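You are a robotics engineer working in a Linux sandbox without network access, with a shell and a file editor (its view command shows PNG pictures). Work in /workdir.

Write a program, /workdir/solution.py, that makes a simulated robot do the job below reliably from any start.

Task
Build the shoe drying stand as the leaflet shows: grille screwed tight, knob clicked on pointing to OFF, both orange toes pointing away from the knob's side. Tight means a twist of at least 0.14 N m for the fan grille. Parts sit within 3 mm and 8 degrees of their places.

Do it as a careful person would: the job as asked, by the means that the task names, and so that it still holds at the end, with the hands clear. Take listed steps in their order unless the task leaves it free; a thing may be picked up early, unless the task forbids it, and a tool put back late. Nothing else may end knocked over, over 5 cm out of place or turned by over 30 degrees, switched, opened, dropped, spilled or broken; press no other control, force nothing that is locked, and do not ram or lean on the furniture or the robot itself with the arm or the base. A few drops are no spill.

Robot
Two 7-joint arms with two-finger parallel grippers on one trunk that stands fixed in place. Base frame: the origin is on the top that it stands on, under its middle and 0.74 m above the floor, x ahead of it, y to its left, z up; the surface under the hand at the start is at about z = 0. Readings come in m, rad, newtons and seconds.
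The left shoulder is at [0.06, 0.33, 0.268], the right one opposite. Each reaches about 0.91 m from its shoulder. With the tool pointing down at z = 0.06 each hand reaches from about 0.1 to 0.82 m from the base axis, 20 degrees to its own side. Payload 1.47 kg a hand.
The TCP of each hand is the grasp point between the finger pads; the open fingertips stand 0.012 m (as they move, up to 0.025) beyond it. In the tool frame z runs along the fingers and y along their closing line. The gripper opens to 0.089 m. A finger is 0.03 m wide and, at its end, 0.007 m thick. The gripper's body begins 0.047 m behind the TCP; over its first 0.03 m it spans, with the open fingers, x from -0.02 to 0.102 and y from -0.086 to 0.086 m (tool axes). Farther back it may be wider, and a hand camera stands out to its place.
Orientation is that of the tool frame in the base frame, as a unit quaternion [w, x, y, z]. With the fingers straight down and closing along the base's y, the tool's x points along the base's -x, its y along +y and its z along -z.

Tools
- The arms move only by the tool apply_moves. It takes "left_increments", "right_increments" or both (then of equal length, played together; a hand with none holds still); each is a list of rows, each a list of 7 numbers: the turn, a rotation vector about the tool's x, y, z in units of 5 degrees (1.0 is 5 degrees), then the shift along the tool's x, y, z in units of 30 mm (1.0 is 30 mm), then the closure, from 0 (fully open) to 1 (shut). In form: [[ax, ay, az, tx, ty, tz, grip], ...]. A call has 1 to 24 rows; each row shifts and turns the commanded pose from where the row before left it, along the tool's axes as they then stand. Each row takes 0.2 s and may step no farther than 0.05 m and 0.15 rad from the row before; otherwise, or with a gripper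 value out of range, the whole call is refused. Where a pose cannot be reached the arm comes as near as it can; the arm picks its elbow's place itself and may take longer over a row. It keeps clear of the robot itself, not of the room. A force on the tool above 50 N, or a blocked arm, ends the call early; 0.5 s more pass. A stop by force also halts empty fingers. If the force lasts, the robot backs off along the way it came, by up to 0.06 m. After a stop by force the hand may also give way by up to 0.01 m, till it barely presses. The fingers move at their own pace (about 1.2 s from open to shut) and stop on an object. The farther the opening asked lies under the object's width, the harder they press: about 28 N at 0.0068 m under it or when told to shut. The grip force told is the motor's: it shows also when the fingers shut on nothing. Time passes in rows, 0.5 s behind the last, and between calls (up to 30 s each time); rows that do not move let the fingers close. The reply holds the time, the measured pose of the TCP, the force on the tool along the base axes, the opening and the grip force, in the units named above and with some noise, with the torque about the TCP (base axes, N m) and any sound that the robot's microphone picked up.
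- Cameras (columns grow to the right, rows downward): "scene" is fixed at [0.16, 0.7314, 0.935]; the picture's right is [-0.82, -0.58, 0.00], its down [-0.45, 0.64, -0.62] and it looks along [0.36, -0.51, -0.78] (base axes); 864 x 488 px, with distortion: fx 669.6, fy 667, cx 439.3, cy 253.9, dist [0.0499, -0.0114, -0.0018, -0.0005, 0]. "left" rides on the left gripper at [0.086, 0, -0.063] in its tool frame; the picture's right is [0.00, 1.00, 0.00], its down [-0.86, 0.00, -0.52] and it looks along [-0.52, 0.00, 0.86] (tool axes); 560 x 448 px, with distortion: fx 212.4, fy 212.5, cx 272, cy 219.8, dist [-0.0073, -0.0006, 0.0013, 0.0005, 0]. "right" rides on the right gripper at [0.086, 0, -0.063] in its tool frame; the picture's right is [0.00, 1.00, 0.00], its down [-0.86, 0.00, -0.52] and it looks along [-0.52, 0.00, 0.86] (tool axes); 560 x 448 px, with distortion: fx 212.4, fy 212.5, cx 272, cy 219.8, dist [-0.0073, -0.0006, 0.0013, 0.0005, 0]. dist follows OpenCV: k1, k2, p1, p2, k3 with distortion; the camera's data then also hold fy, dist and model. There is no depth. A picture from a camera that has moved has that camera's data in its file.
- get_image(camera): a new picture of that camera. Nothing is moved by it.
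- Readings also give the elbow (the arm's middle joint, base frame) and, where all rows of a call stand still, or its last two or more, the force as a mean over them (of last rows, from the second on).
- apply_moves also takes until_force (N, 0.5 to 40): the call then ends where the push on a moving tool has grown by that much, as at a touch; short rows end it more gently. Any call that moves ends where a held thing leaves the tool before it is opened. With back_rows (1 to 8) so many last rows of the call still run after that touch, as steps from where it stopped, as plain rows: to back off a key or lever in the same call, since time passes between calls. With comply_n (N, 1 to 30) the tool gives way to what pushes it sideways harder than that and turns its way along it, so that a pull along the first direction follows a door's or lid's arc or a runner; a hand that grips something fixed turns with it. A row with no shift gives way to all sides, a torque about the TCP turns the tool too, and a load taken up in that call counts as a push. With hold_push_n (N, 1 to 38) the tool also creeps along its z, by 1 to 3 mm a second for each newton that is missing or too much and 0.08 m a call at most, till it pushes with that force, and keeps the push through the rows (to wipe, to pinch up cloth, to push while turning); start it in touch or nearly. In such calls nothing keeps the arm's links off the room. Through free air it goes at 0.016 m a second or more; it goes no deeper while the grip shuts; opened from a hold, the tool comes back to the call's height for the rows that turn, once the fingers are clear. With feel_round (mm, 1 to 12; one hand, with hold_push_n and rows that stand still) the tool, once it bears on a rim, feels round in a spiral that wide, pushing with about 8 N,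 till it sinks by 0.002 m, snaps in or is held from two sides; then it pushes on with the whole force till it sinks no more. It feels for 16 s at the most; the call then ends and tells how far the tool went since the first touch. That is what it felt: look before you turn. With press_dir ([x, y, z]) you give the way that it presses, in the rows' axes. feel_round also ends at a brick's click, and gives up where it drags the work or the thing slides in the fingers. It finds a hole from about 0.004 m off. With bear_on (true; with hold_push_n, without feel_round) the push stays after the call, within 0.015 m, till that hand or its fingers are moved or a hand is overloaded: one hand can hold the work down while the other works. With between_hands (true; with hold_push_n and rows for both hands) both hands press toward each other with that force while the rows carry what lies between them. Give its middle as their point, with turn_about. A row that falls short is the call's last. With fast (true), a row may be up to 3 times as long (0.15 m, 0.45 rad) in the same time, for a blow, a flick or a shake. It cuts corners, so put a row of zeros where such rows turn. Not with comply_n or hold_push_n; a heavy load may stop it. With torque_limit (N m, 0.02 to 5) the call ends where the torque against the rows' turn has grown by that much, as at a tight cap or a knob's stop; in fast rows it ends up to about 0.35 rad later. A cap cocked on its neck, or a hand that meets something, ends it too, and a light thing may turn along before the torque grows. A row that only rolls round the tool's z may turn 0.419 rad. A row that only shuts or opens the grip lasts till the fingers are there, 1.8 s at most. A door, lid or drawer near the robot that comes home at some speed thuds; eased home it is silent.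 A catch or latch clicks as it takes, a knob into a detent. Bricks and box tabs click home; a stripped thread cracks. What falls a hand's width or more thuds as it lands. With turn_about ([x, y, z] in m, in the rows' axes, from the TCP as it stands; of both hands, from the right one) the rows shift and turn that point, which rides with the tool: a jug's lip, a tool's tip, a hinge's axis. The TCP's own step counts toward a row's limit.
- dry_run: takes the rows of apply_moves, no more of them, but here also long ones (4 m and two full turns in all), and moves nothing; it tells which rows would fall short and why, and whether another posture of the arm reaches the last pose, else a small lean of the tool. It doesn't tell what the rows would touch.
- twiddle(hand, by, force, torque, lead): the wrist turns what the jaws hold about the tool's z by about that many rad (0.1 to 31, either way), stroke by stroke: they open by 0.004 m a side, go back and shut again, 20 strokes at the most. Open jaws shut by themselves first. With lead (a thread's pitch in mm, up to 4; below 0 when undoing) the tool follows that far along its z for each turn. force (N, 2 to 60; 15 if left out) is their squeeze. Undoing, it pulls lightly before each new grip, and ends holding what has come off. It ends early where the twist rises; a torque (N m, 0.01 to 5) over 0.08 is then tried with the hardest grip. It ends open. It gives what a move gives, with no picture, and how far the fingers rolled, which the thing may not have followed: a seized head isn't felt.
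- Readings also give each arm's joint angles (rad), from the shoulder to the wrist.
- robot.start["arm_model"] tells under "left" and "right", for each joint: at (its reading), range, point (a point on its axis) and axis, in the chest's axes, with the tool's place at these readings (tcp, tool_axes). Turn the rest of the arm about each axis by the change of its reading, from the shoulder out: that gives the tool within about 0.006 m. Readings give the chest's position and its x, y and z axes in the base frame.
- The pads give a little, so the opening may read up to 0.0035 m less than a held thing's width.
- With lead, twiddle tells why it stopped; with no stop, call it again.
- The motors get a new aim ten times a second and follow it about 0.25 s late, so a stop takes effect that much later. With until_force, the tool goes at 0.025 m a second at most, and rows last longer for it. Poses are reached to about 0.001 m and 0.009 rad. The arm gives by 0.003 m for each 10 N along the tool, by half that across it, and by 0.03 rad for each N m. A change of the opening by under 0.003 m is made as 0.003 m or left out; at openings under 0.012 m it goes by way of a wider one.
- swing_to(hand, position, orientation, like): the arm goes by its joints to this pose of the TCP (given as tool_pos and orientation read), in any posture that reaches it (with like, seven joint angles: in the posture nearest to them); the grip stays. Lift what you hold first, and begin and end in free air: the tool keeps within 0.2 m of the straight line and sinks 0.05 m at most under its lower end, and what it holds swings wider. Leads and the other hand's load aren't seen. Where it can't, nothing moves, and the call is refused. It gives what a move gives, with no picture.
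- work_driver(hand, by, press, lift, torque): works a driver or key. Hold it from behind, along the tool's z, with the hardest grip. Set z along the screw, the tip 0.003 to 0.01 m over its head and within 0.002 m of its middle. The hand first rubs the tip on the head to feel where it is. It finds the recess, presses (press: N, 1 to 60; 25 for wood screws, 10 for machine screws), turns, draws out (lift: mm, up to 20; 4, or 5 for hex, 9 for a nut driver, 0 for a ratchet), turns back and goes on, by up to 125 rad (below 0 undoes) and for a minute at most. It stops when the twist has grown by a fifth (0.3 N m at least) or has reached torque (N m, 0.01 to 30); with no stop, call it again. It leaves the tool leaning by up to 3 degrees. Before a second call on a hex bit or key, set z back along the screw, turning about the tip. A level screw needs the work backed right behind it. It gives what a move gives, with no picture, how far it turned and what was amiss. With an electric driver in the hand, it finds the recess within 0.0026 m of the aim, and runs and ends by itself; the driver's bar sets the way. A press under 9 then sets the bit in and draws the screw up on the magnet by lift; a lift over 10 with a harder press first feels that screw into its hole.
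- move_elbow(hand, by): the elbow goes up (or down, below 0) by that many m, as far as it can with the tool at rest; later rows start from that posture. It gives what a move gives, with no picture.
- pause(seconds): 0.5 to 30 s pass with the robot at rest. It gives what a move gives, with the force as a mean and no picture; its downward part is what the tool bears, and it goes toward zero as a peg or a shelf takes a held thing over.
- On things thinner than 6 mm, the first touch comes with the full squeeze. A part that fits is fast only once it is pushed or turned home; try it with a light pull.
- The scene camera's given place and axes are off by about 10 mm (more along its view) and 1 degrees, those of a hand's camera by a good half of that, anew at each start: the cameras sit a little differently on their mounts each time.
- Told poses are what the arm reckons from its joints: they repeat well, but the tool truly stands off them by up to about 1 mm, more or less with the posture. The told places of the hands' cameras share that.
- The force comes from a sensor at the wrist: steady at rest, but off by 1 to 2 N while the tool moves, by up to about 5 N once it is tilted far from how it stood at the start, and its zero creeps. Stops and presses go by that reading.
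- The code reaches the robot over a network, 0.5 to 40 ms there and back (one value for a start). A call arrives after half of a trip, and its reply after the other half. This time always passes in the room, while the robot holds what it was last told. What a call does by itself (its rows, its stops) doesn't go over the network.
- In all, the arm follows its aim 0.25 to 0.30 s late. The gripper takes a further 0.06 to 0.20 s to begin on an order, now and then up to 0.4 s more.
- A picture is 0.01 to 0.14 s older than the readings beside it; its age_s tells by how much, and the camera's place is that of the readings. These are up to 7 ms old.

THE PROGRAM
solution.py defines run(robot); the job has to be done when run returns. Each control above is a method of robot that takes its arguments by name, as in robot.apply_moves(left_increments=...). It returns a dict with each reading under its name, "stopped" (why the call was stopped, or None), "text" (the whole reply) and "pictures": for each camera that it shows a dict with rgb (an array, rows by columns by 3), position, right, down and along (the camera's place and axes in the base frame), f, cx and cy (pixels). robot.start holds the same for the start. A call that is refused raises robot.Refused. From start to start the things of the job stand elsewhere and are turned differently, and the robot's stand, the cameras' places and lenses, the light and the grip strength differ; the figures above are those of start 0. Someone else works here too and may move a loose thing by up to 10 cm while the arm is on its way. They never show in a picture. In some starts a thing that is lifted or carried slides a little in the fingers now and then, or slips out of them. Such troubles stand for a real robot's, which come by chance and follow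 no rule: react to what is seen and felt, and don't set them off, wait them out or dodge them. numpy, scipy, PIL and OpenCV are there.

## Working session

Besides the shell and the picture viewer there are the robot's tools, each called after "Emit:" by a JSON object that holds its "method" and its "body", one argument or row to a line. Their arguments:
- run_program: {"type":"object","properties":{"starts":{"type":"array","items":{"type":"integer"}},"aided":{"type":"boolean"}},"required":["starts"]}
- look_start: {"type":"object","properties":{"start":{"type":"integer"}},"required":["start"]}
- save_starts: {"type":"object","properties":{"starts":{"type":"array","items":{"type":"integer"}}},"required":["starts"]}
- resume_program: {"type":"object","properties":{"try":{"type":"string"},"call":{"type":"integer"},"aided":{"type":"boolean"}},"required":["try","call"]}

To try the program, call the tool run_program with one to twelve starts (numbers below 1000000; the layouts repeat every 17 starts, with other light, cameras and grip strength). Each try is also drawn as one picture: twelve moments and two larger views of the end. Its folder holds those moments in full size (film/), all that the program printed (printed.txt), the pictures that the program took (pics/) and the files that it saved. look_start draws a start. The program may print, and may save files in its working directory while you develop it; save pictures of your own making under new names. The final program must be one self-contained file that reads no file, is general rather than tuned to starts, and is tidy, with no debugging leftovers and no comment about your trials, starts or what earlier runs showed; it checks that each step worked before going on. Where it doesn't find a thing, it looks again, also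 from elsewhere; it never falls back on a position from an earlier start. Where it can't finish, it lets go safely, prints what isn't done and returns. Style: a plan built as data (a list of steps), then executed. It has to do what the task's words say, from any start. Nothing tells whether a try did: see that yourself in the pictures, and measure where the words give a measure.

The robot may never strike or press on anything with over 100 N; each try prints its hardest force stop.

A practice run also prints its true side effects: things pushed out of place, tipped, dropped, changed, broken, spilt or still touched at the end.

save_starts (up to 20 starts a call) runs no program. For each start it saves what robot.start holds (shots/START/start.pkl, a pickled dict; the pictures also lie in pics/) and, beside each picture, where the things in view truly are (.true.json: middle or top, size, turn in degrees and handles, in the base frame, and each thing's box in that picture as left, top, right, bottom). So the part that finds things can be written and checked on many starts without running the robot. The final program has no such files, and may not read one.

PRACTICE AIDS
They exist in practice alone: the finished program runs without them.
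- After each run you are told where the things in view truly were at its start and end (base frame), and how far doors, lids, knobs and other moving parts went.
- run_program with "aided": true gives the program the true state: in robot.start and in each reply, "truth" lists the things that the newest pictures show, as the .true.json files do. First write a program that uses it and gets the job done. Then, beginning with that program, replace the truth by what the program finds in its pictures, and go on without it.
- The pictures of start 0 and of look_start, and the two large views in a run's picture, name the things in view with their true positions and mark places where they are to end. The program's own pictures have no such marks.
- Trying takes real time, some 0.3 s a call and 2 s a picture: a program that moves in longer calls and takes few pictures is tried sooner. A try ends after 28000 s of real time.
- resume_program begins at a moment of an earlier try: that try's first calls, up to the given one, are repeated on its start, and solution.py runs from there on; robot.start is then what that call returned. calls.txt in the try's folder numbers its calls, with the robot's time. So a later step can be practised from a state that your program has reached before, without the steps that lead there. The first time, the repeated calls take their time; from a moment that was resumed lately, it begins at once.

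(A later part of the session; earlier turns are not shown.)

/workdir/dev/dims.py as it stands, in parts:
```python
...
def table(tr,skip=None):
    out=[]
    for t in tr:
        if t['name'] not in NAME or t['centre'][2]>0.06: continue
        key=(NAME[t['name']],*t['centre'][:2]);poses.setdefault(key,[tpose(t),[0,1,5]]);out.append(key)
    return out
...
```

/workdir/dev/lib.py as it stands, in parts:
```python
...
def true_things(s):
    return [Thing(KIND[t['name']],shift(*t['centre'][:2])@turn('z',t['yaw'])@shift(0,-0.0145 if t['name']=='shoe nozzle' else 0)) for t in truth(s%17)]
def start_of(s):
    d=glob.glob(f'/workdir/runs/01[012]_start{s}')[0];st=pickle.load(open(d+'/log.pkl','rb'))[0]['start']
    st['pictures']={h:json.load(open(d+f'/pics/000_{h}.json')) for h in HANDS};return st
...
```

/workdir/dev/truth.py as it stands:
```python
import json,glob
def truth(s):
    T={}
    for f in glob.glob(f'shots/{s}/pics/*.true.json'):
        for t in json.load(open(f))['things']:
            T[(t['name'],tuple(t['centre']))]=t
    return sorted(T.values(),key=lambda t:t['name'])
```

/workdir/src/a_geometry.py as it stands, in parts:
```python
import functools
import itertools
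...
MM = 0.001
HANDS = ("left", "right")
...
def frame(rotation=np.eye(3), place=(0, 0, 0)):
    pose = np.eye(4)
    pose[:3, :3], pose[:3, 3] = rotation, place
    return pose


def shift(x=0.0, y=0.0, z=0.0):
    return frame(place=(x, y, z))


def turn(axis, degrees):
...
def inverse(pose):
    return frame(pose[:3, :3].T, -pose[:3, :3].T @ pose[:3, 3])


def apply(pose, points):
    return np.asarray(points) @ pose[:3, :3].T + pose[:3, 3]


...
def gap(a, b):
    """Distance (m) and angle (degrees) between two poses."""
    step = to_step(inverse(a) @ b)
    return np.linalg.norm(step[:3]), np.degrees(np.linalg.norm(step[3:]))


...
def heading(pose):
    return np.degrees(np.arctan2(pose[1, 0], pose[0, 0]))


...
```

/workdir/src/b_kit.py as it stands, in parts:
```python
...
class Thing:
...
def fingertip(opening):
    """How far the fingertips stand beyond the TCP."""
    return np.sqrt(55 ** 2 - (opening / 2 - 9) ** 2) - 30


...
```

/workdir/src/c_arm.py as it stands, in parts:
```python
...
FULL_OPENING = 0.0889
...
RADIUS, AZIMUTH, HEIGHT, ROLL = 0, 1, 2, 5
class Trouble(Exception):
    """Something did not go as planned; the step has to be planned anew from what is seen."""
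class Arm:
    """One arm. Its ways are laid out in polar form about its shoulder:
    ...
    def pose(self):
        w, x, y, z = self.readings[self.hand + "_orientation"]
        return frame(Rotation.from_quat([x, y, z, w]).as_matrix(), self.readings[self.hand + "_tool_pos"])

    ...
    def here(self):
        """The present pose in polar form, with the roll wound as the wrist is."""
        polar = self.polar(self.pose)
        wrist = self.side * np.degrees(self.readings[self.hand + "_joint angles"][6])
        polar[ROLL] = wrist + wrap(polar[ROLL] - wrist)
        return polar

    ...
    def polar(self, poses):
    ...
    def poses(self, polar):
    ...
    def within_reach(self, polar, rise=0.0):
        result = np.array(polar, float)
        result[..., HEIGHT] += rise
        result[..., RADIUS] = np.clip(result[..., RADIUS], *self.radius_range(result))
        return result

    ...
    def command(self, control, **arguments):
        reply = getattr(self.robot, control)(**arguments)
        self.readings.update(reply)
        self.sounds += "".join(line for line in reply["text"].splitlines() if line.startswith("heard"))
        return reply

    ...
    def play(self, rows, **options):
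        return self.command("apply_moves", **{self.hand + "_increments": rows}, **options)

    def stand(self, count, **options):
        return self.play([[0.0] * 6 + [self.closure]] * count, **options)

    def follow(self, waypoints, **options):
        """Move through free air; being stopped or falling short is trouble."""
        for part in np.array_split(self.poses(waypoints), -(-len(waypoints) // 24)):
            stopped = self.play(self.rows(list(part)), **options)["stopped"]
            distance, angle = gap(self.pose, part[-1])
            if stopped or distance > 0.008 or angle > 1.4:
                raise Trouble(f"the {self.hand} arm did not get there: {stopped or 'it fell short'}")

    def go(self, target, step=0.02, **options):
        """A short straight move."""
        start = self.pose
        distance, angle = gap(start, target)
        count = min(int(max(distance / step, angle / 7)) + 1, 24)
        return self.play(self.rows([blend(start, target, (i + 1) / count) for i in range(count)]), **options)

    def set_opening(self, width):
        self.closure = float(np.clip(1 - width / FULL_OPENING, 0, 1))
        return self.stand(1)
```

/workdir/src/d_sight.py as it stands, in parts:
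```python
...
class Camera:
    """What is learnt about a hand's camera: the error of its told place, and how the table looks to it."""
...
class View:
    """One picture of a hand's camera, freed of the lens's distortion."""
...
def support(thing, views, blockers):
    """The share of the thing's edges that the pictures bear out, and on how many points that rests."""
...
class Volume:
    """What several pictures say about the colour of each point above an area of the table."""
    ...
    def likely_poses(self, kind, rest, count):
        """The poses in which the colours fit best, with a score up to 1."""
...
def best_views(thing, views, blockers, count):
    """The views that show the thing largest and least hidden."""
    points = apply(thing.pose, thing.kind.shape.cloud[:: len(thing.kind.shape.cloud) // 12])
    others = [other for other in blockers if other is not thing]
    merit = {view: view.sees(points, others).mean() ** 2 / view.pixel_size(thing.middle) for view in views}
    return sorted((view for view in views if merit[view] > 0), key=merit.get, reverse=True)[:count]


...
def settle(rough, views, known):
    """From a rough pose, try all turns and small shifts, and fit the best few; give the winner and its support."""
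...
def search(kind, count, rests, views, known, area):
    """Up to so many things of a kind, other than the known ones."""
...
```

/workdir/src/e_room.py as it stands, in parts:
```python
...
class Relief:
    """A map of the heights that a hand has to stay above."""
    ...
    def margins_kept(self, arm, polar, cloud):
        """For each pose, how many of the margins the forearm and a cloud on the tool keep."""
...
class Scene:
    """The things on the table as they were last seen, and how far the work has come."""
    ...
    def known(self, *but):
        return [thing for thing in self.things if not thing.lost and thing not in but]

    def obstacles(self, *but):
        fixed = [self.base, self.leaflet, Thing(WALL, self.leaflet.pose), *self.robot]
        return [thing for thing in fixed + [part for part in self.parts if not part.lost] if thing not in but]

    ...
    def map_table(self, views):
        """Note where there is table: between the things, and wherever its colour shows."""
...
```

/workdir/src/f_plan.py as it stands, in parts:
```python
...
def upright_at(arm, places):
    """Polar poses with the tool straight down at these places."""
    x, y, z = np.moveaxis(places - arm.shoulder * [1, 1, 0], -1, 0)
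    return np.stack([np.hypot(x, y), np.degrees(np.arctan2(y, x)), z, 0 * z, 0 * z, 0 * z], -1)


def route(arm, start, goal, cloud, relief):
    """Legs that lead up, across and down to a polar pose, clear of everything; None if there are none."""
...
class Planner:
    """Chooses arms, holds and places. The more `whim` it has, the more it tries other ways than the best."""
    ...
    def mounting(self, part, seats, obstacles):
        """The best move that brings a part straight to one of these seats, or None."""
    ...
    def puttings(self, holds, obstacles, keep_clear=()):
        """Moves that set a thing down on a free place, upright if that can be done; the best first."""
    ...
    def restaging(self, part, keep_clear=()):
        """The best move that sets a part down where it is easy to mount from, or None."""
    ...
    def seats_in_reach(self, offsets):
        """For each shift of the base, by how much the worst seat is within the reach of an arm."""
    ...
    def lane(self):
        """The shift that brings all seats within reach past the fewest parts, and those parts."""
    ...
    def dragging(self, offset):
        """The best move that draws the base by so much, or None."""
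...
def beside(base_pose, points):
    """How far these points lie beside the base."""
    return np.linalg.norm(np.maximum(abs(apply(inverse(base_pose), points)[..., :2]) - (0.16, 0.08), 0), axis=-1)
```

View /workdir/pics/m.jpg

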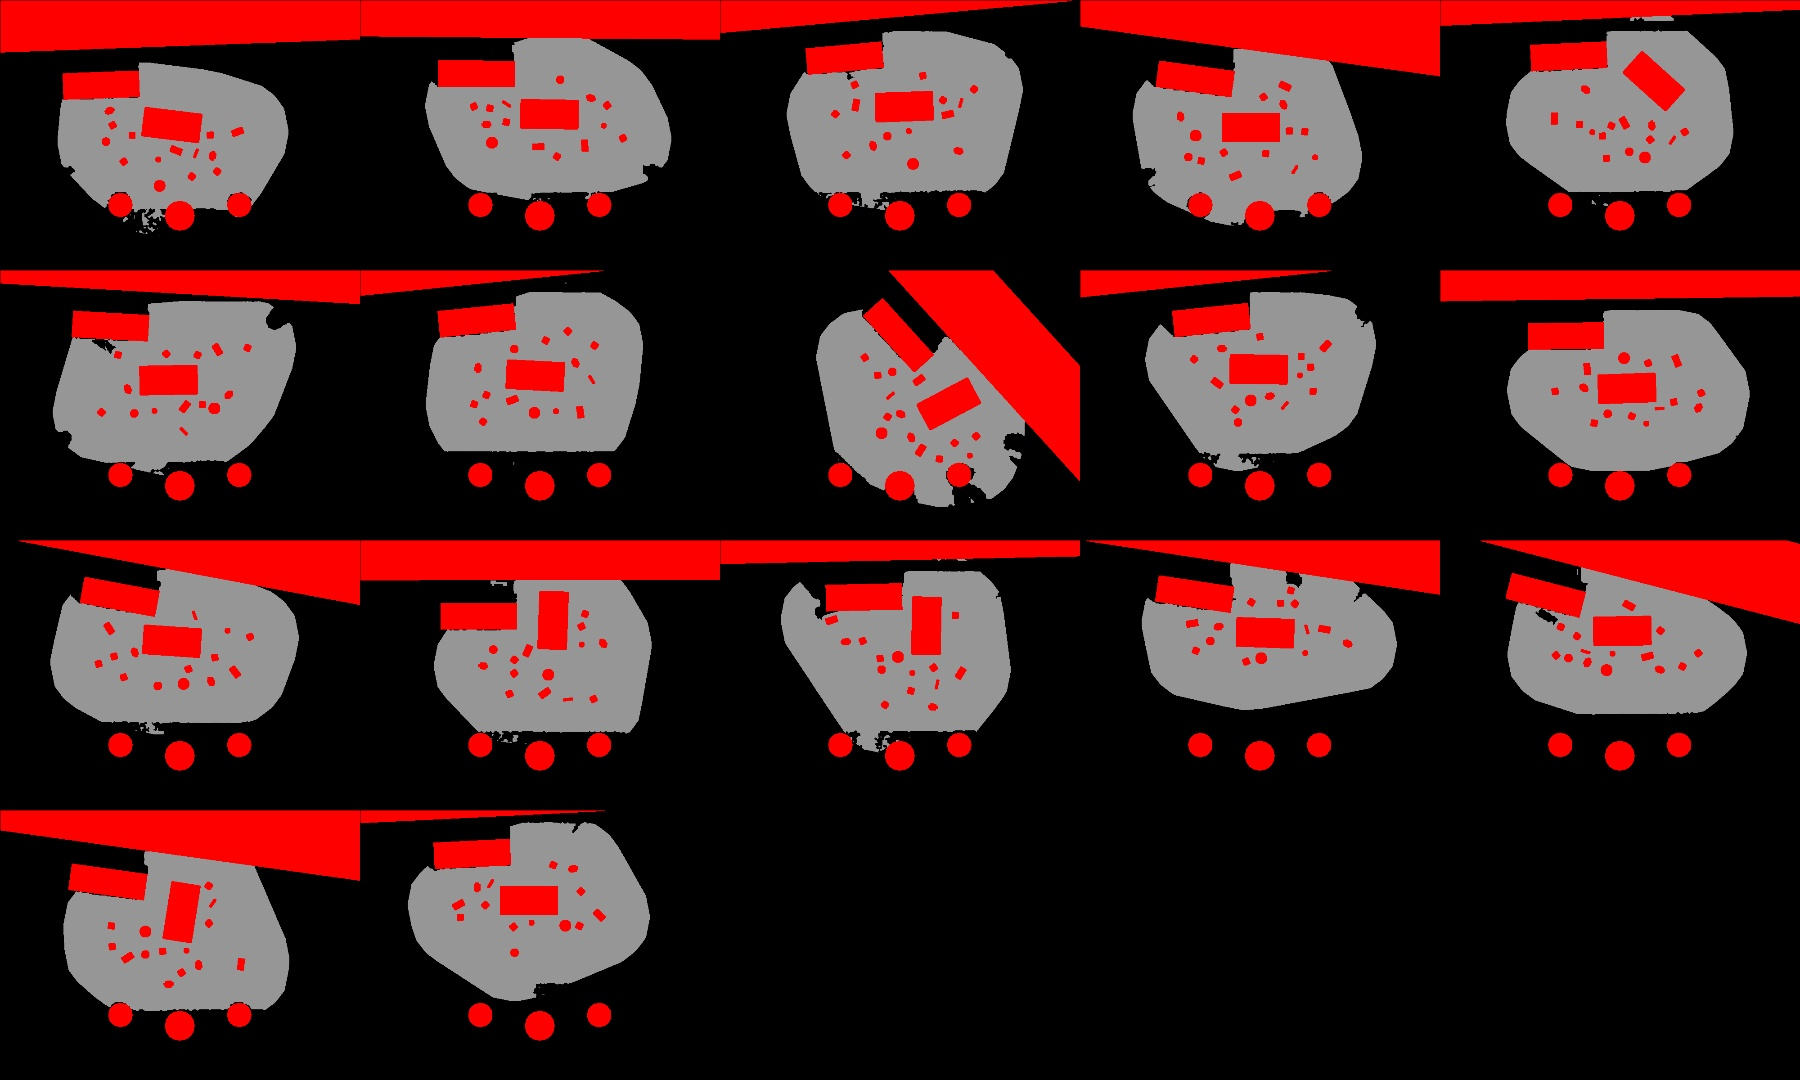

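```bash
cd /workdir && cat > src/g_watch.py <<'EOF'


# ---------------------------------------------------------------- keeping track of things

IN_FINGERS = np.array([0.01, 0, 0.01, 0, 0.3, 0])
IN_SEAT = np.array([0.001, 0.001, 0.01, 0, 0, 0.1])
SURVEY = [(0.40, -25, 0.34, -150), (0.40, -15, 0.34, -90), (0.38, -15, 0.34, -10), (0.40, -35, 0.34, 60),
          (0.44, -35, 0.34, 145), (0.56, -35, 0.33, 100), (0.56, -30, 0.33, -140)]     # for the left arm
PARKED = (0.28, 60, 0.36)


class Watcher:
    """Takes pictures and keeps the scene up to date."""

    def __init__(self, robot):
        readings = dict(robot.start)
        self.arms = [Arm(robot, hand, readings) for hand in HANDS]
        self.cameras = {arm: Camera() for arm in self.arms}
        self.scene = Scene(self.arms)
        self.hold = None        # how a thing is held just now
        self.suspect = None     # the place at which the last trouble arose

    def holding(self, arm):
        return self.hold if self.hold and self.hold.arm is arm else None

    def travel(self, arm, goal):
        """Take the arm over everything to a polar pose, with the other arm out of its way."""
        for other in self.arms:
            if other is not arm:
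                self.park(other)
        self.steer(arm, goal)

    def steer(self, arm, goal):
        hold = self.holding(arm)
        relief = Relief(self.scene.obstacles(hold.thing if hold else None))
        cloud = hold.cloud if hold else arm.cloud(arm.opening)
        legs = route(arm, arm.here, goal, cloud, relief)
        if legs is None:
            raise Trouble(f"no free way for the {arm.hand} arm")
        for leg in legs:
            if gap(arm.pose, arm.poses(leg[-1])) > (0.0015, 0) or gap(arm.pose, arm.poses(leg[-1]))[1] > 0.7:
                arm.follow(leg)

    def park(self, arm):
        radius, azimuth, height = PARKED
        goal = np.array([radius, arm.side * azimuth, height, 0, 0, np.clip(arm.here[ROLL], -120, 120)])
        if gap(arm.pose, arm.poses(goal))[0] > 0.02:
            self.steer(arm, goal)

    def look(self, arm):
        return View(arm.command("get_image", camera=arm.hand)["pictures"][arm.hand], arm, self.cameras[arm])

    def look_from(self, arm, stations):
        views = []
        for station in stations:
            self.travel(arm, station)
            views.append(self.look(arm))
        return views

    def look_at(self, place, height=0.2):
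        """Pictures of a place from all round."""
        arm = min(self.arms, key=lambda arm: abs(upright_at(arm, place)[RADIUS] - 0.4))
        rolls = np.array([-135, -45, 45, 135]) * (1 if arm.here[ROLL] < 0 else -1)
        stations = upright_at(arm, place * [1, 1, 0] + [0, 0, height]) + np.outer(rolls, np.eye(6)[ROLL])
        stations[:, AZIMUTH] = stations[:, AZIMUTH].clip(-90, 90)
        relief = Relief(self.scene.obstacles())
        for _ in range(8):
            stations = arm.within_reach(stations, 0.025 * (relief.margins_kept(arm, stations, arm.cloud(0.088)) < 5))
        return self.look_from(arm, stations)

    def survey(self):
        """Pictures of the whole table with both cameras."""
        views = []
        for arm in self.arms:
            arm.set_opening(FULL_OPENING)
            new = self.look_from(arm, [np.array([radius, arm.side * azimuth, height, 0, 0, arm.side * roll])
                                       for radius, azimuth, height, roll in SURVEY])
            self.cameras[arm].table_colour = np.median([view.rgb[:220:4, ::4] for view in new], axis=(0, 1, 2))
            views += new
        return views

    def review(self, things, views):
        """Fit the things anew where the pictures show them well; those that are not there count as lost."""
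        for thing in things:
            others, trial = self.scene.known(thing), Thing(thing.kind, thing.pose)
            shown = best_views(trial, views, others, 5)
            if shown:
                fit([trial], shown, others, (7, 5, 3, 2))
                share, count = support(trial, shown, others)
                if count > 50 and share > (0.45 if thing.lost else 0.3):
                    self.scene.move(thing, trial.pose)
                elif count > 50:
                    thing.lost = True

    def review_near(self, place, view):
        """Make sure that all round a place still stands as it is known."""
        near = [part for part in self.scene.loose if np.linalg.norm((part.middle - place)[:2]) < 0.16
                and not (self.hold and self.hold.thing is part)]
        if beside(self.scene.base.pose, place) < 0.12:
            near.insert(0, self.scene.base)
        self.review(near, [view])
        for thing in near:
            if thing.lost:
                self.suspect = thing.middle
                raise Trouble(f"the {thing.kind.name} is not where it was")

    def find_base(self, views, calibrate):
        base = self.scene.base
        seed = Volume(views, [], WORK_AREA, 0.008).likely_poses(BASE, np.eye(4), 1)[0][1]
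        trial = settle(Thing(BASE, seed), views, [])[0]
        fit([trial], views, [], (12, 10, 8, 6, 4), calibrate=calibrate)
        trial = settle(trial, views, [])[0]
        fit([trial], views, [], (6, 4, 3, 2.5), calibrate=calibrate)
        if support(trial, views, [])[0] > 0.35:
            self.scene.move(base, trial.pose)

    def find_lost(self, views, toppled):
        scene = self.scene
        for kind in [LEAFLET, *PARTS]:
            lost = [thing for thing in scene.things if thing.lost and thing.kind is kind]
            rests = [np.eye(4)] if kind is LEAFLET or not toppled else kind.rests
            for thing, found in zip(lost, search(kind, len(lost), rests, views, scene.known(), WORK_AREA) if lost else []):
                scene.move(thing, found.pose)

    def take_stock(self):
        """Know where everything is: look where the last trouble arose, then all over, then closely all over."""
        scene = self.scene
        if scene.table is None:
            views = self.survey()
            self.find_base(views, calibrate=True)
            if scene.base.lost:
                raise Trouble("the base is not to be seen")
            for _ in range(2):
                self.find_lost(views, toppled=False)
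                fit(scene.known(scene.leaflet), views, scene.known(), (3, 2.5, 2), calibrate=True)
            scene.map_table(views)
        places = [np.array([x, y, 0]) for x in (0.35, 0.65) for y in (0.4, 0.13, -0.13, -0.4)]
        for place in [self.suspect, None, *places][self.suspect is None:]:
            if place is not self.suspect or place is None:
                if not any(thing.lost for thing in scene.things):
                    break
            views = self.survey() if place is None else self.look_at(place)
            self.review([scene.base], views)
            if scene.base.lost:
                self.find_base(views, calibrate=False)
            self.review([part for part in scene.parts if part not in scene.seated.values()], views)
            self.find_lost(views, toppled=True)
        self.suspect = None
        for thing in scene.things:
            if thing.lost:
                raise Trouble(f"the {thing.kind.name} is not to be seen")

    def gauge(self, part, seat, views):
        """Find how a part sits in its seat; tell by how much it stands too high, or inf if it is not rightly in."""
        home, others = seat.pose(self.scene.base), self.scene.known(part)
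        period = part.kind.period or 360
        yaw = heading(inverse(home) @ part.pose)
        square = home @ turn("z", round(yaw / period) * period if part.kind.period else yaw)
        trials = [Thing(part.kind, shift(z=height * MM) @ square) for height in np.linspace(0, seat.entry, 4)]
        for trial in trials:
            fit([trial], views, others, (5, 3, 2), doubt=IN_SEAT)
        shares = [support(trial, views, others)[0] for trial in trials]
        part.pose, part.lost = trials[np.argmax(shares)].pose, max(shares) < 0.3
        error = inverse(square) @ part.pose
        rightly_in = np.hypot(*error[:2, 3]) < 0.003 and (abs(heading(error)) < 6 or not part.kind.period)
        return error[2, 3] if rightly_in and not part.lost else np.inf
EOF
cat > src/h_build.py <<'EOF'


# ---------------------------------------------------------------- the work

TIGHT = 0.22            # N m, with a margin over what the task asks


class Builder(Watcher):
    """The steps of the job. Each does only what is still missing, so that it can be run again after trouble."""

    def __init__(self, robot):
        super().__init__(robot)
        self.planner = Planner(self.arms, self.scene)

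    def lower(self, arm, tool):
        """Go down to a pose on which nothing should be touched."""
        arm.follow(arm.leg(arm.here, arm.polar(tool), 0.01), until_force=6)

    def rise(self, arm, height):
        arm.follow(arm.leg(arm.here, arm.within_reach(arm.here, height), 0.02))

    def take(self, hold):
        """Look at the thing from just above, grip it and see how it sits between the fingers."""
        arm, thing, planned = hold.arm, hold.thing, hold.thing.pose
        self.suspect = thing.middle
        self.travel(arm, hold.hover)
        arm.set_opening(hold.opening)
        self.review_near(hold.tool[:3, 3], self.look(arm))
        change = thing.pose @ inverse(planned)
        tool = change @ hold.tool if thing.kind.period or not thing.upright else shift(
            *(thing.pose - planned)[:3, 3]) @ hold.tool
        if gap(tool, hold.tool)[0] > 0.008:
            raise Trouble(f"the {thing.kind.name} has moved")
        self.lower(arm, tool)
        arm.set_opening(0)
        if abs(arm.opening - hold.width) > 0.004:
            arm.set_opening(hold.opening)
            raise Trouble(f"the fingers did not shut rightly on the {thing.kind.name}")
        self.hold = hold
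        if thing is not self.scene.base:
            squared = inverse(thing.pose) @ arm.pose @ hold.grip
            round_pinch = thing.kind.pinches[0][0] == "round"
            if thing.upright:
                thing.pose = thing.pose @ shift(*squared[:2, 3]) @ turn("z", 0 if round_pinch else heading(squared))
                fit([thing], [self.look(arm)], self.scene.known(thing), (6, 4, 3, 2),
                    doubt=np.array([0.002, 0.002, 0, 0, 0, 0.1 * (thing.kind is KNOB)]))
                hold.grip = inverse(arm.pose) @ thing.pose

    def carry(self, move):
        """Bring the held part over its goal, and look at both."""
        hold, arm, part = self.hold, self.hold.arm, self.hold.thing
        self.rise(arm, 0.02)
        self.travel(arm, move.hover)
        if abs(arm.opening - hold.width) > 0.004:
            raise Trouble(f"the {part.kind.name} slipped out")
        view = self.look(arm)
        part.pose = arm.pose @ hold.grip
        slid = Thing(part.kind, part.pose)
        fit([slid], [view], [], (12, 9, 6, 4, 3, 2), doubt=IN_FINGERS, pivot=arm.pose @ shift(z=0.014))
        distance, angle = gap(slid.pose, part.pose)
        if (distance > 0.0015 or angle > 2) and support(slid, [view], [])[0] > support(part, [view], [])[0] + 0.05:
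            part.pose, hold.grip = slid.pose, inverse(arm.pose) @ slid.pose
        self.review_near(move.goal[:3, 3], view)
        return view

    def let_go(self, opening):
        arm, part = self.hold.arm, self.hold.thing
        part.pose = arm.pose @ self.hold.grip
        arm.set_opening(opening)
        self.hold = None
        lowest = apply(arm.pose, arm.cloud(opening))[:, 2].min()
        self.rise(arm, part.top - lowest + HOVER)

    def set_down(self, move):
        """Stand the held part on the table."""
        arm, part = self.hold.arm, self.hold.thing
        self.carry(move)
        self.lower(arm, shift(z=0.008) @ move.tool)
        arm.go(shift(z=-0.004) @ move.tool, 0.002, until_force=3)
        self.let_go(self.hold.opening)
        part.pose[2, 3] = move.goal[2, 3]
        part.pose = shift(*part.pose[:2, 3] - move.goal[:2, 3]) @ move.goal
        self.suspect = part.middle
        self.review_near(part.middle, self.look(arm))

    def restage(self, part, keep_clear=()):
        """Bring a part to a better place; if it is hemmed in, then a neighbour."""
        for candidate in sorted(self.scene.loose, key=lambda other: np.linalg.norm(other.middle - part.middle))[:4]:
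            move = self.planner.restaging(candidate, keep_clear)
            if move:
                self.take(move.hold)
                return self.set_down(move)
        raise Trouble(f"there is no way to take the {part.kind.name}")

    def insert(self, move):
        """Lower the held part into its seat, feel for the seat if it meets the rim, and push it home."""
        arm, part, seat, base = self.hold.arm, self.hold.thing, move.seat, self.scene.base
        in_base = inverse(base.pose) @ move.goal
        view = self.carry(move)
        move.goal = base.pose @ in_base
        if seat.on:
            below = Thing(seat.on.kind, self.scene.seated[seat.on].pose)
            fit([below], [view], self.scene.known(self.scene.seated[seat.on]), (4, 3, 2),
                doubt=np.array([0.001, 0.001, 0, 0, 0, 0]))
            move.goal[:2, 3] = below.pose[:2, 3]
        arm.sounds = ""
        self.lower(arm, shift(z=seat.entry * MM + 0.006) @ move.tool)
        arm.go(shift(z=seat.proud * MM - 0.001) @ move.tool, 0.002, until_force=6)

        def short():
            return (arm.pose - move.tool)[2, 3] - seat.proud * MM

        if short() > 0.003 and seat is not GRILLE_SEAT:
            arm.stand(5, hold_push_n=9, comply_n=2)
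        if short() > 0.003 and seat is not GRILLE_SEAT:
            arm.stand(3, hold_push_n=10, feel_round=4)
        if short() > 0.003 and seat is GRILLE_SEAT or short() > (seat.entry - seat.proud - 4) * MM > 0:
            raise Trouble(f"the {seat.name} does not go in")
        if seat is not GRILLE_SEAT:
            arm.stand(6, hold_push_n=14, comply_n=2)
        self.let_go(self.hold.width + (0.006 if seat is FAN_SEAT else 0.012))
        self.suspect = part.middle
        view = self.look(arm)
        self.review_near(part.middle, view) if False else self.review([base], [view])
        if self.gauge(part, seat, [view]) > seat.proud * MM + 0.0025:
            raise Trouble(f"the {seat.name} does not sit rightly")
        self.scene.seated[seat] = part

    # The steps

    def free_hands(self):
        """After trouble, set down what is still held."""
        if self.hold is None:
            return
        hold, arm, thing = self.hold, self.hold.arm, self.hold.thing
        if thing is self.scene.base or abs(arm.opening - hold.width) > 0.004:
            arm.set_opening(hold.opening)
            self.hold, thing.lost, self.suspect = None, True, arm.pose[:3, 3]
            return
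        thing.pose = arm.pose @ hold.grip
        hold.tool = arm.pose
        moves = self.planner.puttings([hold], self.scene.obstacles(thing))
        if not moves:
            raise Trouble(f"there is no place for the {thing.kind.name}")
        self.set_down(moves[0])

    def draw_base_near(self):
        base = self.scene.base
        for _ in range(20):
            if self.planner.seats_in_reach(np.zeros((1, 3)))[0] > 0.002:
                return
            offset, in_lane = self.planner.lane()
            if in_lane:
                self.restage(in_lane[0], [Thing(BASE, shift(*offset * share) @ base.pose) for share in (0.5, 1)])
                continue
            length = np.linalg.norm(offset)
            move = self.planner.dragging(offset * min(length + 0.008, 0.1) / length)
            if move is None:
                raise Trouble("there is no way to draw the base near")
            self.drag(move)
        raise Trouble("the base is not within reach")

    def drag(self, move):
        arm, base = move.hold.arm, self.scene.base
        offset = (move.goal - base.pose)[:3, 3]
        self.take(move.hold)
        arm.go(shift(*offset) @ arm.pose, 0.006, until_force=35)
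        self.scene.move(base, shift(*((arm.pose @ move.hold.grip) - base.pose)[:2, 3]) @ base.pose)
        arm.set_opening(FULL_OPENING)
        self.hold = None
        self.rise(arm, 0.1)
        view = self.look(arm)
        self.scene.move(base, settle(base, [view], self.scene.known(base))[0].pose)
        self.review_near(base.middle, view)

    def open_seats(self, kind):
        return [seat for seat in SEATS if seat.kind is kind and seat not in self.scene.seated]

    def lay_out(self):
        """Fetch the parts that will be hard to get at once the stand has grown."""
        scene = self.scene
        for part in scene.loose:
            seats = self.open_seats(part.kind)
            built = [Thing(seat.kind, seat.pose(scene.base)) for seat in SEATS[:SEATS.index(seats[-1])]]
            move = self.planner.mounting(part, seats[-1:], scene.obstacles(*scene.loose) + built) or (
                self.planner.mounting(part, seats[:-1], scene.obstacles(*scene.loose) + [
                    thing for thing in built if thing.kind is not part.kind]))
            if move is None or move.hold.cost > 1.5 + self.planner.whim:
                self.restage(part)

    def mount(self, *seats):
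        for _ in range(6 * len(seats)):
            waiting = [seat for seat in seats if seat not in self.scene.seated]
            if not waiting:
                return
            parts = [part for part in self.scene.loose if part.kind is waiting[0].kind]
            moves = [self.planner.mounting(part, waiting, self.scene.obstacles(part)) for part in parts]
            if any(moves):
                move = min(filter(None, moves), key=lambda move: move.cost)
                self.take(move.hold)
                self.insert(move)
            else:
                self.restage(parts[0])
        raise Trouble(f"the {seats[0].name} can't be brought to its seat")

    def screw_tight(self, seat):
        if seat in self.scene.fastened:
            return
        part = self.scene.seated[seat]
        holds = self.planner.holds(part, Relief(self.scene.obstacles(part)), plain=True)
        if not holds:
            raise Trouble(f"there is no way to take the {seat.name}")
        hold, arm = holds[0], holds[0].arm
        self.take(hold)
        self.hold = None
        arm.play([[0, 0, 2, 0, 0, 0, 1]] * 8, hold_push_n=6, comply_n=3, torque_limit=TIGHT)
        for _ in range(3):
            stopped = arm.command("twiddle", hand=arm.hand, by=15, force=20, torque=TIGHT, lead=3)["stopped"] or ""
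            if "torque" in stopped:
                break
        arm.set_opening(hold.opening)
        self.rise(arm, 0.045)
        if "torque" not in stopped or self.gauge(part, seat, [self.look(arm)]) > 0.0025:
            raise Trouble(f"the {seat.name} is not screwed down")
        self.scene.fastened.add(seat)

    def click_home(self, seat):
        if seat in self.scene.fastened:
            return
        part, base = self.scene.seated[seat], self.scene.base
        relief = Relief(self.scene.obstacles(part))
        hold = min(self.planner.holds(part, relief, plain=True), key=lambda hold: hold.cost, default=None)
        if hold is None:
            raise Trouble(f"there is no way to press the {seat.name}")
        arm = hold.arm
        self.travel(arm, hold.hover)
        arm.set_opening(0)
        self.review_near(part.middle, self.look(arm))
        home = frame(hold.tool[:3, :3], apply(seat.pose(base), [0, 0, part.kind.shape.points[:, 2].max()]))
        home = home @ shift(z=-fingertip(0) * MM)
        self.lower(arm, shift(z=0.008) @ home)
        arm.go(home, 0.002, until_force=4)
        for force in (15, 24, 31, 38):
            if "snap" not in arm.sounds:
                arm.stand(6, hold_push_n=force, comply_n=3)
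        clicked = "snap" in arm.sounds or (arm.pose - home)[2, 3] < 0.001
        arm.go(shift(z=0.004) @ arm.pose)
        arm.set_opening(0.04)
        self.rise(arm, HOVER)
        if not clicked or self.gauge(part, seat, [self.look(arm)]) > 0.002:
            raise Trouble(f"the {seat.name} has not clicked home")
        self.scene.fastened.add(seat)

    def inspect(self):
        """Look at the stand from all round; what does not sit rightly has to be mounted anew."""
        scene = self.scene
        views = self.look_at(scene.base.middle, height=0.3)
        self.review([scene.base], views)
        for seat in [seat for seat in SEATS if seat is not FAN_SEAT]:
            if self.gauge(scene.seated[seat], seat, views) > 0.003:
                self.suspect = scene.seated.pop(seat).middle
                raise Trouble(f"the {seat.name} does not sit rightly")

    def stand_clear(self):
        for arm in self.arms:
            self.park(arm)


@dataclass
class Step:
    aim: str
    action: callable
    seats: list = ()


PLAN = [
    Step("have both hands free", Builder.free_hands),
    Step("find the base and all parts", Builder.take_stock),
    Step("have the base within reach", Builder.draw_base_near),
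    Step("lay out the parts that are hard to get at", Builder.lay_out),
    Step("put the fan wheel on its pin", Builder.mount, [FAN_SEAT]),
    Step("set the grille on the housing", Builder.mount, [GRILLE_SEAT]),
    Step("screw the grille tight", Builder.screw_tight, [GRILLE_SEAT]),
    Step("set the knob on its shaft, pointing to OFF", Builder.mount, [KNOB_SEAT]),
    Step("click the knob on", Builder.click_home, [KNOB_SEAT]),
    Step("put the filter in its slot", Builder.mount, [FILTER_SEAT]),
    Step("put the long ducts on the base", Builder.mount, REAR_SEATS + FRONT_SEATS),
    Step("put the short ducts on the rear long ducts", Builder.mount, SHORT_SEATS),
    Step("put the nozzles on the short ducts, toes away from the knob's side", Builder.mount, NOZZLE_SEATS),
    Step("put the paddles on the front long ducts", Builder.mount, PADDLE_SEATS),
    Step("check the stand", Builder.inspect),
    Step("take the hands away", Builder.stand_clear),
]
TRIES_PER_STEP = 6


def run(robot):
    builder, setbacks, number = Builder(robot), collections.Counter(), 0
    while number < len(PLAN):
        step = PLAN[number]
        builder.planner.whim = 0.3 * setbacks[number]
        try:
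            step.action(builder, *step.seats)
            number += 1
        except (Trouble, robot.Refused) as trouble:
            print(f"Trouble at '{step.aim}': {trouble}")
            setbacks[number] += 1
            if setbacks[number] >= TRIES_PER_STEP:
                print("Not done:", "; ".join(step.aim for step in PLAN[number:]))
                return
            number = 0
    print("The stand is built.")
EOF
sed -i 's/^import functools$/import collections\nimport functools/' src/a_geometry.py
cat > dev/t_plan.py <<'EOF'
exec(open('/workdir/dev/lib.py').read())
room=pickle.load(open('dev/room.pkl','rb'))
class R: pass
class Fake(Builder):
    def take(s,h): s.h=h
    def note(s,tag,m):
        a=m.hold.arm;p=a.polar(m.hold.tool);q=a.polar(m.tool)
        s.log.append(f"{tag} {m.hold.thing.kind.name:10s} {a.hand[0]} {m.hold.cost:.1f}/{m.cost:.1f} from {p.round(2)} to {q.round(2)} open {m.hold.opening:.3f}");s.costs.append(m.cost if tag=='mount' else 0)
    def set_down(s,m): s.note('RESTAGE',m);m.hold.thing.pose=m.goal
    def insert(s,m): s.note('mount',m);m.hold.thing.pose=m.goal;s.scene.seated[m.seat]=m.hold.thing
    def drag(s,m): s.note('DRAG',m);s.scene.move(s.scene.base,m.goal)
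def setup(s):
    T=true_things(s);r=R();r.start=start_of(s);b=Fake(r);sc=b.scene;b.log=[];b.costs=[]
    sc.base=T[0];sc.parts=T[1:];sc.leaflet=Thing(LEAFLET,room[s]['leaflet']);sc.table=room[s]['mask'];return b
if __name__=='__main__':
  for s in [int(a) for a in sys.argv[1:]] or range(17,34):
    b=setup(s);t=time.time()
    try:
        for st in PLAN:
            if st.action in(Builder.draw_base_near,Builder.lay_out,Builder.mount): st.action(b,*st.seats)
    except Trouble as e: print('TROUBLE',e)
    print('== layout',s-17,f'{time.time()-t:.1f}s',len(b.scene.seated),'max mount cost',round(max(b.costs+[0]),1))
    for l in b.log:
        if len(sys.argv)>1 or not l.startswith('mount'): print('  ',l)
EOF
python dev/t_plan.py 17 && python dev/t_plan.py
```

```text
== layout 0 1.6s 14 max mount cost 1.2
   mount fan wheel  l 0.0/1.2 from [ 0.36 12.82  0.05 -0.   -0.   17.18] to [  0.5 -34.4   0.1  -0.   -0.    9.4] open 0.028
   mount grille     r 0.2/0.7 from [ 0.45 76.52  0.03 -0.   -0.   13.48] to [ 0.56 42.55  0.1  -0.    0.   -8.55] open 0.074
   mount knob       l 0.1/0.6 from [  0.33 -39.93   0.03  -0.     0.   -80.07] to [  0.52 -41.86   0.08  -0.    -0.    24.86] open 0.042
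   mount filter     l 0.0/0.2 from [  0.51 -55.65   0.05  -0.    -0.    33.65] to [  0.47 -26.78   0.1   -0.    -0.    19.78] open 0.026
   mount long duct  l 0.0/0.0 from [ 0.45  5.56  0.08 -0.   -0.   23.44] to [  0.45 -19.9    0.13  -0.    -0.    12.9 ] open 0.048
   mount long duct  l 0.0/0.0 from [  0.43 -68.29   0.08  -0.    -0.    31.29] to [  0.55 -24.83   0.13  -0.    -0.    17.83] open 0.048
   mount long duct  l 0.0/0.0 from [  0.57 -70.93   0.08  -0.    -0.    31.93] to [  0.56 -46.58   0.13  -0.    -0.    39.58] open 0.048
   mount long duct  r 0.2/0.2 from [  0.68  69.4    0.08  -0.     0.   -31.4 ] to [  0.57  32.5    0.13  -0.     0.   -39.5 ] open 0.048
   mount short duct l 0.5/0.5 from [  0.63 -52.13   0.06  -0.     0.   -33.87] to [  0.55 -24.83   0.19  -0.    -0.    17.83] open 0.048
   mount short duct l 0.6/0.6 from [ 0.39 -9.52  0.06  0.   -0.   97.52] to [  0.6  -36.22   0.19  -0.    -0.    29.22] open 0.048
   mount nozzle     r 0.2/0.2 from [  0.41  -0.23   0.05   0.    -0.   111.23] to [  0.57  32.31   0.24  -0.     0.   -39.31] open 0.048
   mount nozzle     l 0.5/0.5 from [  0.43 -44.24   0.05  -0.     0.   -67.76] to [  0.55 -24.73   0.24  -0.    -0.    17.73] open 0.048
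   mount paddle     r 0.0/0.0 from [  0.31  28.23   0.07  -0.     0.   -37.23] to [ 0.46 32.8   0.2  -0.   -0.   50.2 ] open 0.030
   mount paddle     l 0.0/0.1 from [  0.53   6.54   0.07  -0.     0.   -77.54] to [  0.45 -19.9    0.2   -0.     0.   -77.1 ] open 0.030
== layout 0 1.6s 14 max mount cost 1.2
== layout 1 1.8s 14 max mount cost 1.2
   RESTAGE fan wheel  r 0.2/0.7 from [ 0.73 17.26  0.05 -0.39 -9.99 -2.26] to [ 0.55 61.04  0.05  2.41 -9.7  13.96] open 0.028
== layout 2 1.7s 14 max mount cost 1.2
   RESTAGE long duct  r 0.2/0.8 from [  0.74  15.7    0.08  -0.25 -20.    -0.7 ] to [  0.38  28.04   0.08  -4.51 -19.48 -13.04] open 0.048
== layout 3 1.4s 14 max mount cost 1.2
== layout 4 6.7s 14 max mount cost 1.2
   RESTAGE short duct r 0.0/0.6 from [  0.41  -4.39   0.06  -0.     0.   -51.61] to [ 0.35 61.57  0.06 -0.   -0.   32.43] open 0.048
   DRAG base       r 0.1/0.1 from [  0.68  13.75   0.08   0.22 -10.     1.25] to [ 0.59 11.29  0.08  0.65 -9.98  3.71] open 0.067
   DRAG base       r 0.0/0.0 from [ 0.59 11.3   0.08 -0.   -0.    3.7 ] to [ 0.54  8.62  0.08 -0.   -0.    6.38] open 0.067
   RESTAGE paddle     l 0.1/0.4 from [  0.66 -12.42   0.07  -0.    -0.    64.42] to [  0.32 -24.18   0.07  -0.     0.   -13.82] open 0.030
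   RESTAGE long duct  l 0.0/0.9 from [  0.46 -13.49   0.08  -0.    -0.     8.49] to [  0.63 -26.38   0.08  -0.     0.    -8.62] open 0.048
   RESTAGE nozzle     l 0.0/1.0 from [ 0.47  4.04  0.05  1.23  9.92 -7.04] to [  0.24 -46.02   0.05   7.31   6.82 -46.98] open 0.048
== layout 5 4.3s 14 max mount cost 1.3
   DRAG base       l 0.0/0.0 from [  0.56 -28.48   0.08  -0.     0.    -1.52] to [  0.57 -32.4    0.08  -0.    -0.     2.4 ] open 0.067
   RESTAGE long duct  l 0.2/0.7 from [  0.72 -20.65   0.08  -4.44  -8.96 -26.35] to [  0.33 -43.72   0.08  -0.57  -9.98  -3.28] open 0.048
   RESTAGE nozzle     r 0.7/0.7 from [  0.49  37.25   0.05   0.    -0.   105.75] to [ 0.43 43.85  0.05 -0.   -0.    9.15] open 0.048
== layout 6 5.7s 14 max mount cost 1.2
   RESTAGE nozzle     l 0.2/0.3 from [  0.46 -24.08   0.05  -0.     0.   -44.92] to [  0.38 -24.94   0.05  -0.     0.   -14.06] open 0.048
   DRAG base       l 0.0/0.0 from [  0.6  -30.27   0.08  -0.    -0.     0.27] to [  0.59 -32.76   0.08  -0.    -0.     2.76] open 0.067
   RESTAGE fan wheel  l 0.2/0.7 from [  0.72 -15.06   0.05   0.01 -10.     0.06] to [  0.47 -59.42   0.05   2.49  -9.68  14.42] open 0.028
   RESTAGE long duct  r 0.2/1.1 from [  0.72   2.18   0.08  -6.04  -7.97 -37.18] to [ 0.49 60.85  0.08 -1.02 -9.95 -5.85] open 0.048
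   RESTAGE long duct  r 1.1/3.3 from [  0.81  11.91   0.08  22.42 -33.13  34.09] to [  0.6   66.92   0.08 -14.28 -37.36 -20.92] open 0.048
   RESTAGE short duct l 0.9/2.4 from [  0.82 -25.91   0.06  -0.57 -29.99  -1.09] to [  0.55 -64.67   0.06   4.01 -29.73   7.67] open 0.048
== layout 7 3.1s 14 max mount cost 1.5
   RESTAGE long duct  l 0.3/1.0 from [  0.56 -80.31   0.08 -18.95   6.41  71.31] to [  0.33 -68.57   0.08 -17.25  10.13  59.57] open 0.048
   RESTAGE knob       l 0.8/1.7 from [  0.73 -81.08   0.03 -18.66  -7.19 -68.92] to [  0.41 -21.57   0.03  -2.93 -19.78  -8.43] open 0.042
   RESTAGE short duct l 0.0/0.4 from [  0.66 -74.33   0.06  -0.    -0.    33.33] to [  0.33 -59.47   0.06  -0.    -0.    18.47] open 0.048
== layout 8 5.3s 14 max mount cost 1.5
   RESTAGE grille     r 0.0/0.2 from [ 0.56 42.5   0.03  3.01 -9.54 17.5 ] to [  0.45  46.42   0.03  -2.83  -9.59 -16.42] open 0.074
   RESTAGE paddle     l 0.0/0.2 from [  0.58 -41.39   0.07  -0.     0.   -33.61] to [  0.55 -61.12   0.07  -0.     0.   -13.88] open 0.030
   DRAG base       l 0.0/0.0 from [  0.64 -30.26   0.08  -0.    -0.     0.26] to [  0.58 -33.62   0.08  -0.    -0.     3.62] open 0.067
   RESTAGE long duct  r 0.9/2.2 from [  0.83  23.34   0.08  -9.23 -38.92 -13.34] to [  0.64  63.36   0.08   4.63 -39.73   6.64] open 0.048
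== layout 9 1.7s 14 max mount cost 1.4
   RESTAGE grille     r 0.1/0.6 from [ 0.72 25.24  0.03  0.83 -9.97  4.76] to [ 0.39 56.92  0.03  0.54 -9.99  3.08] open 0.074
== layout 10 5.2s 14 max mount cost 1.2
   RESTAGE long duct  l 0.0/0.3 from [  0.57 -41.91   0.08  -0.     0.   -24.09] to [  0.51 -62.17   0.08  -0.     0.    -3.83] open 0.048
   DRAG base       l 0.0/0.0 from [  0.61 -27.63   0.08  -0.     0.    -2.37] to [  0.57 -31.37   0.08  -0.    -0.     1.37] open 0.067
   RESTAGE paddle     l 0.0/0.4 from [ 0.52 -8.83  0.07 -0.   -0.   30.83] to [  0.28 -16.77   0.07  -0.    -0.     8.77] open 0.030
   RESTAGE filter     r 0.3/1.1 from [  0.76  19.     0.05   0.35 -20.     1.  ] to [  0.45  62.17   0.05  -4.22 -19.55 -12.17] open 0.026
== layout 11 6.8s 14 max mount cost 1.8
   RESTAGE grille     r 0.0/0.2 from [ 0.48 35.97  0.03 -0.    0.   -5.97] to [ 0.45 64.87  0.03 -0.   -0.   25.13] open 0.074
   RESTAGE short duct r 0.2/1.0 from [ 0.66  8.41  0.06  3.02 -9.53 17.59] to [ 0.32 59.52  0.06 -0.61 -9.98 -3.52] open 0.048
   DRAG base       r 0.2/0.3 from [ 0.72 17.94  0.08 -0.51 -9.99 -2.94] to [ 0.62 18.91  0.08 -0.68 -9.98 -3.91] open 0.067
   DRAG base       r 0.0/0.0 from [ 0.63 18.9   0.08 -0.    0.   -3.9 ] to [ 0.53 20.1   0.08 -0.    0.   -5.1 ] open 0.067
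   RESTAGE long duct  r 0.3/1.6 from [  0.73   6.21   0.08  -5.03  -8.64 -30.21] to [  0.66  66.35   0.08  -0.06 -10.    -0.35] open 0.048
   RESTAGE nozzle     l 0.0/1.1 from [  0.6  -26.66   0.05  -0.    -0.     1.66] to [  0.4  -41.71   0.05  -0.     0.   -13.29] open 0.048
   RESTAGE paddle     l 0.1/0.3 from [ 0.44 -2.09  0.07 -0.   -0.   85.09] to [  0.37 -24.51   0.07  -0.     0.   -12.49] open 0.030
== layout 12 8.7s 14 max mount cost 1.6
   RESTAGE filter     r 0.0/0.4 from [  0.36  20.12   0.05  -0.     0.   -32.12] to [  0.6   58.04   0.05  -0.     0.   -10.04] open 0.026
   RESTAGE short duct r 0.0/0.5 from [ 0.45 18.32  0.06 -0.   -0.   16.68] to [ 0.34 55.84  0.06 -0.   -0.    9.16] open 0.048
   RESTAGE knob       r 0.0/0.7 from [ 0.48 33.13  0.03 -0.    0.   -3.13] to [ 0.63 67.52  0.03 -0.    0.   -7.52] open 0.042
   DRAG base       r 0.1/0.1 from [ 0.69 17.94  0.08 -0.51 -9.99 -2.94] to [ 0.59 18.04  0.08 -0.53 -9.99 -3.04] open 0.067
   DRAG base       r 0.0/0.0 from [ 0.6  18.03  0.08 -0.    0.   -3.03] to [ 0.52 19.53  0.08 -0.    0.   -4.53] open 0.067
   RESTAGE long duct  r 0.2/1.3 from [ 0.72  1.7   0.08 -0.99 -9.95 -5.7 ] to [ 0.49 46.19  0.08  1.7  -9.85  9.81] open 0.048
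   RESTAGE nozzle     l 0.3/1.6 from [  0.69   5.1    0.05  -9.75  -2.23 -77.1 ] to [  0.42 -17.55   0.05   0.97  -9.95   5.55] open 0.048
   RESTAGE long duct  l 0.0/0.2 from [  0.59 -12.1    0.08  -0.    -0.    36.1 ] to [  0.53 -28.73   0.08  -0.     0.    -7.27] open 0.048
   RESTAGE paddle     l 0.1/0.3 from [  0.57  -2.99   0.07  -0.     0.   -82.01] to [  0.46 -26.27   0.07  -0.    -0.     1.27] open 0.030
== layout 13 5.9s 14 max mount cost 1.2
   RESTAGE grille     r 0.4/0.5 from [  0.58  33.72   0.03   0.    -0.   116.28] to [ 0.47 44.11  0.03 -0.   -0.   15.89] open 0.074
   RESTAGE short duct l 0.0/0.2 from [  0.53 -28.85   0.06  -0.     0.   -38.15] to [  0.38 -27.91   0.06  -0.     0.    -9.09] open 0.048
   DRAG base       r 0.0/0.1 from [ 0.66 26.98  0.08  0.53 -9.99  3.02] to [ 0.6  33.86  0.08 -0.67 -9.98 -3.86] open 0.067
   RESTAGE long duct  l 0.9/2.2 from [  0.83 -19.51   0.08  -8.65 -39.05 -12.49] to [  0.64 -58.45   0.08  -2.48 -39.92  -3.55] open 0.048
   RESTAGE long duct  r 1.0/2.5 from [  0.81  15.29   0.08  -5.88 -29.42 -11.29] to [  0.37  33.56   0.08 -14.8  -26.1  -29.56] open 0.048
   RESTAGE long duct  r 0.8/2.5 from [  0.79   9.44   0.08  17.87 -24.1   36.56] to [  0.48  56.93   0.08  -5.69 -29.46 -10.93] open 0.048
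   RESTAGE short duct r 3.1/5.9 from [  0.86  10.5    0.05  -9.97 -49.   -11.5 ] to [  0.65  61.99   0.05 -27.23 -41.94 -32.99] open 0.059
== layout 14 6.8s 14 max mount cost 1.4
   RESTAGE grille     l 0.0/0.1 from [  0.49 -31.73   0.03  -0.    -0.     1.73] to [  0.43 -36.89   0.03  -0.    -0.     6.89] open 0.074
   RESTAGE nozzle     l 0.1/0.3 from [  0.68 -43.94   0.05  -5.16  -8.57 -31.06] to [  0.55 -53.45   0.05   1.47  -9.89   8.45] open 0.048
   RESTAGE knob       r 0.4/0.8 from [  0.63  36.21   0.03  -3.62  -9.32 -21.21] to [ 0.6  61.25  0.03  2.38 -9.71 13.75] open 0.042
   DRAG base       r 0.1/0.1 from [ 0.68 27.69  0.08  0.4  -9.99  2.31] to [  0.59  31.44   0.08  -0.25 -10.    -1.44] open 0.067
   RESTAGE nozzle     r 1.4/3.0 from [  0.81  18.82   0.05  26.86 -29.64  42.18] to [  0.38  49.94   0.05 -12.98 -37.84 -18.94] open 0.048
   RESTAGE paddle     r 1.0/1.4 from [  0.68  48.48   0.07 -19.45  -4.68 103.52] to [ 0.54 53.84  0.07 -2.84 19.8   8.16] open 0.030
== layout 15 5.7s 14 max mount cost 1.2
   RESTAGE short duct r 0.0/0.4 from [  0.55  50.21   0.06  -0.     0.   -42.21] to [ 0.39 19.62  0.06 -0.   -0.   18.38] open 0.048
   RESTAGE knob       l 0.2/0.6 from [  0.51 -45.78   0.03   2.72  -9.62  15.78] to [  0.45 -72.03   0.03   2.08  -9.78  12.03] open 0.042
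   DRAG base       r 0.0/0.0 from [ 0.64 26.98  0.08 -0.   -0.    3.02] to [ 0.54 30.64  0.08 -0.    0.   -0.64] open 0.067
   RESTAGE short duct r 0.3/1.3 from [  0.73  13.02   0.06  12.85 -15.33  39.98] to [  0.57  68.05   0.06  -5.19 -19.31 -15.05] open 0.048
== layout 16 6.7s 14 max mount cost 1.2
   RESTAGE long duct  l 0.0/0.2 from [  0.52 -20.62   0.08  -0.     0.   -28.38] to [  0.47 -44.14   0.08  -0.     0.    -4.86] open 0.048
   RESTAGE knob       l 0.3/0.7 from [  0.58 -29.13   0.03   4.88 -19.39  14.13] to [  0.56 -53.3    0.03   2.89 -19.79   8.3 ] open 0.042
   DRAG base       l 0.1/0.1 from [  0.66 -24.13   0.08  -0.     0.    -5.87] to [  0.56 -24.87   0.08  -0.     0.    -5.13] open 0.067
   RESTAGE paddle     r 1.8/2.9 from [  0.82  10.09   0.06   2.04 -29.93   3.91] to [  0.5   64.58   0.06   4.91 -29.6    9.42] open 0.064
   RESTAGE long duct  r 4.5/6.4 from [  0.86  17.16   0.08  -9.68 -49.05 -11.16] to [  0.63  65.43   0.08   0.5  -50.     0.57] open 0.069
   RESTAGE filter     l 0.4/1.4 from [  0.73  -4.38   0.05  -4.64  -8.86 -27.62] to [  0.66 -61.48   0.05  -0.09 -10.    -0.52] open 0.026
   RESTAGE nozzle     r 0.0/1.0 from [ 0.56  0.73  0.05 -0.   -0.   44.27] to [ 0.42 19.11  0.05 -0.   -0.   25.89] open 0.048
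   RESTAGE short duct r 0.1/1.3 from [ 0.69  8.26  0.06  5.55 -8.32 33.74] to [ 0.37 43.56  0.06  8.52 -5.23 58.44] open 0.048
```

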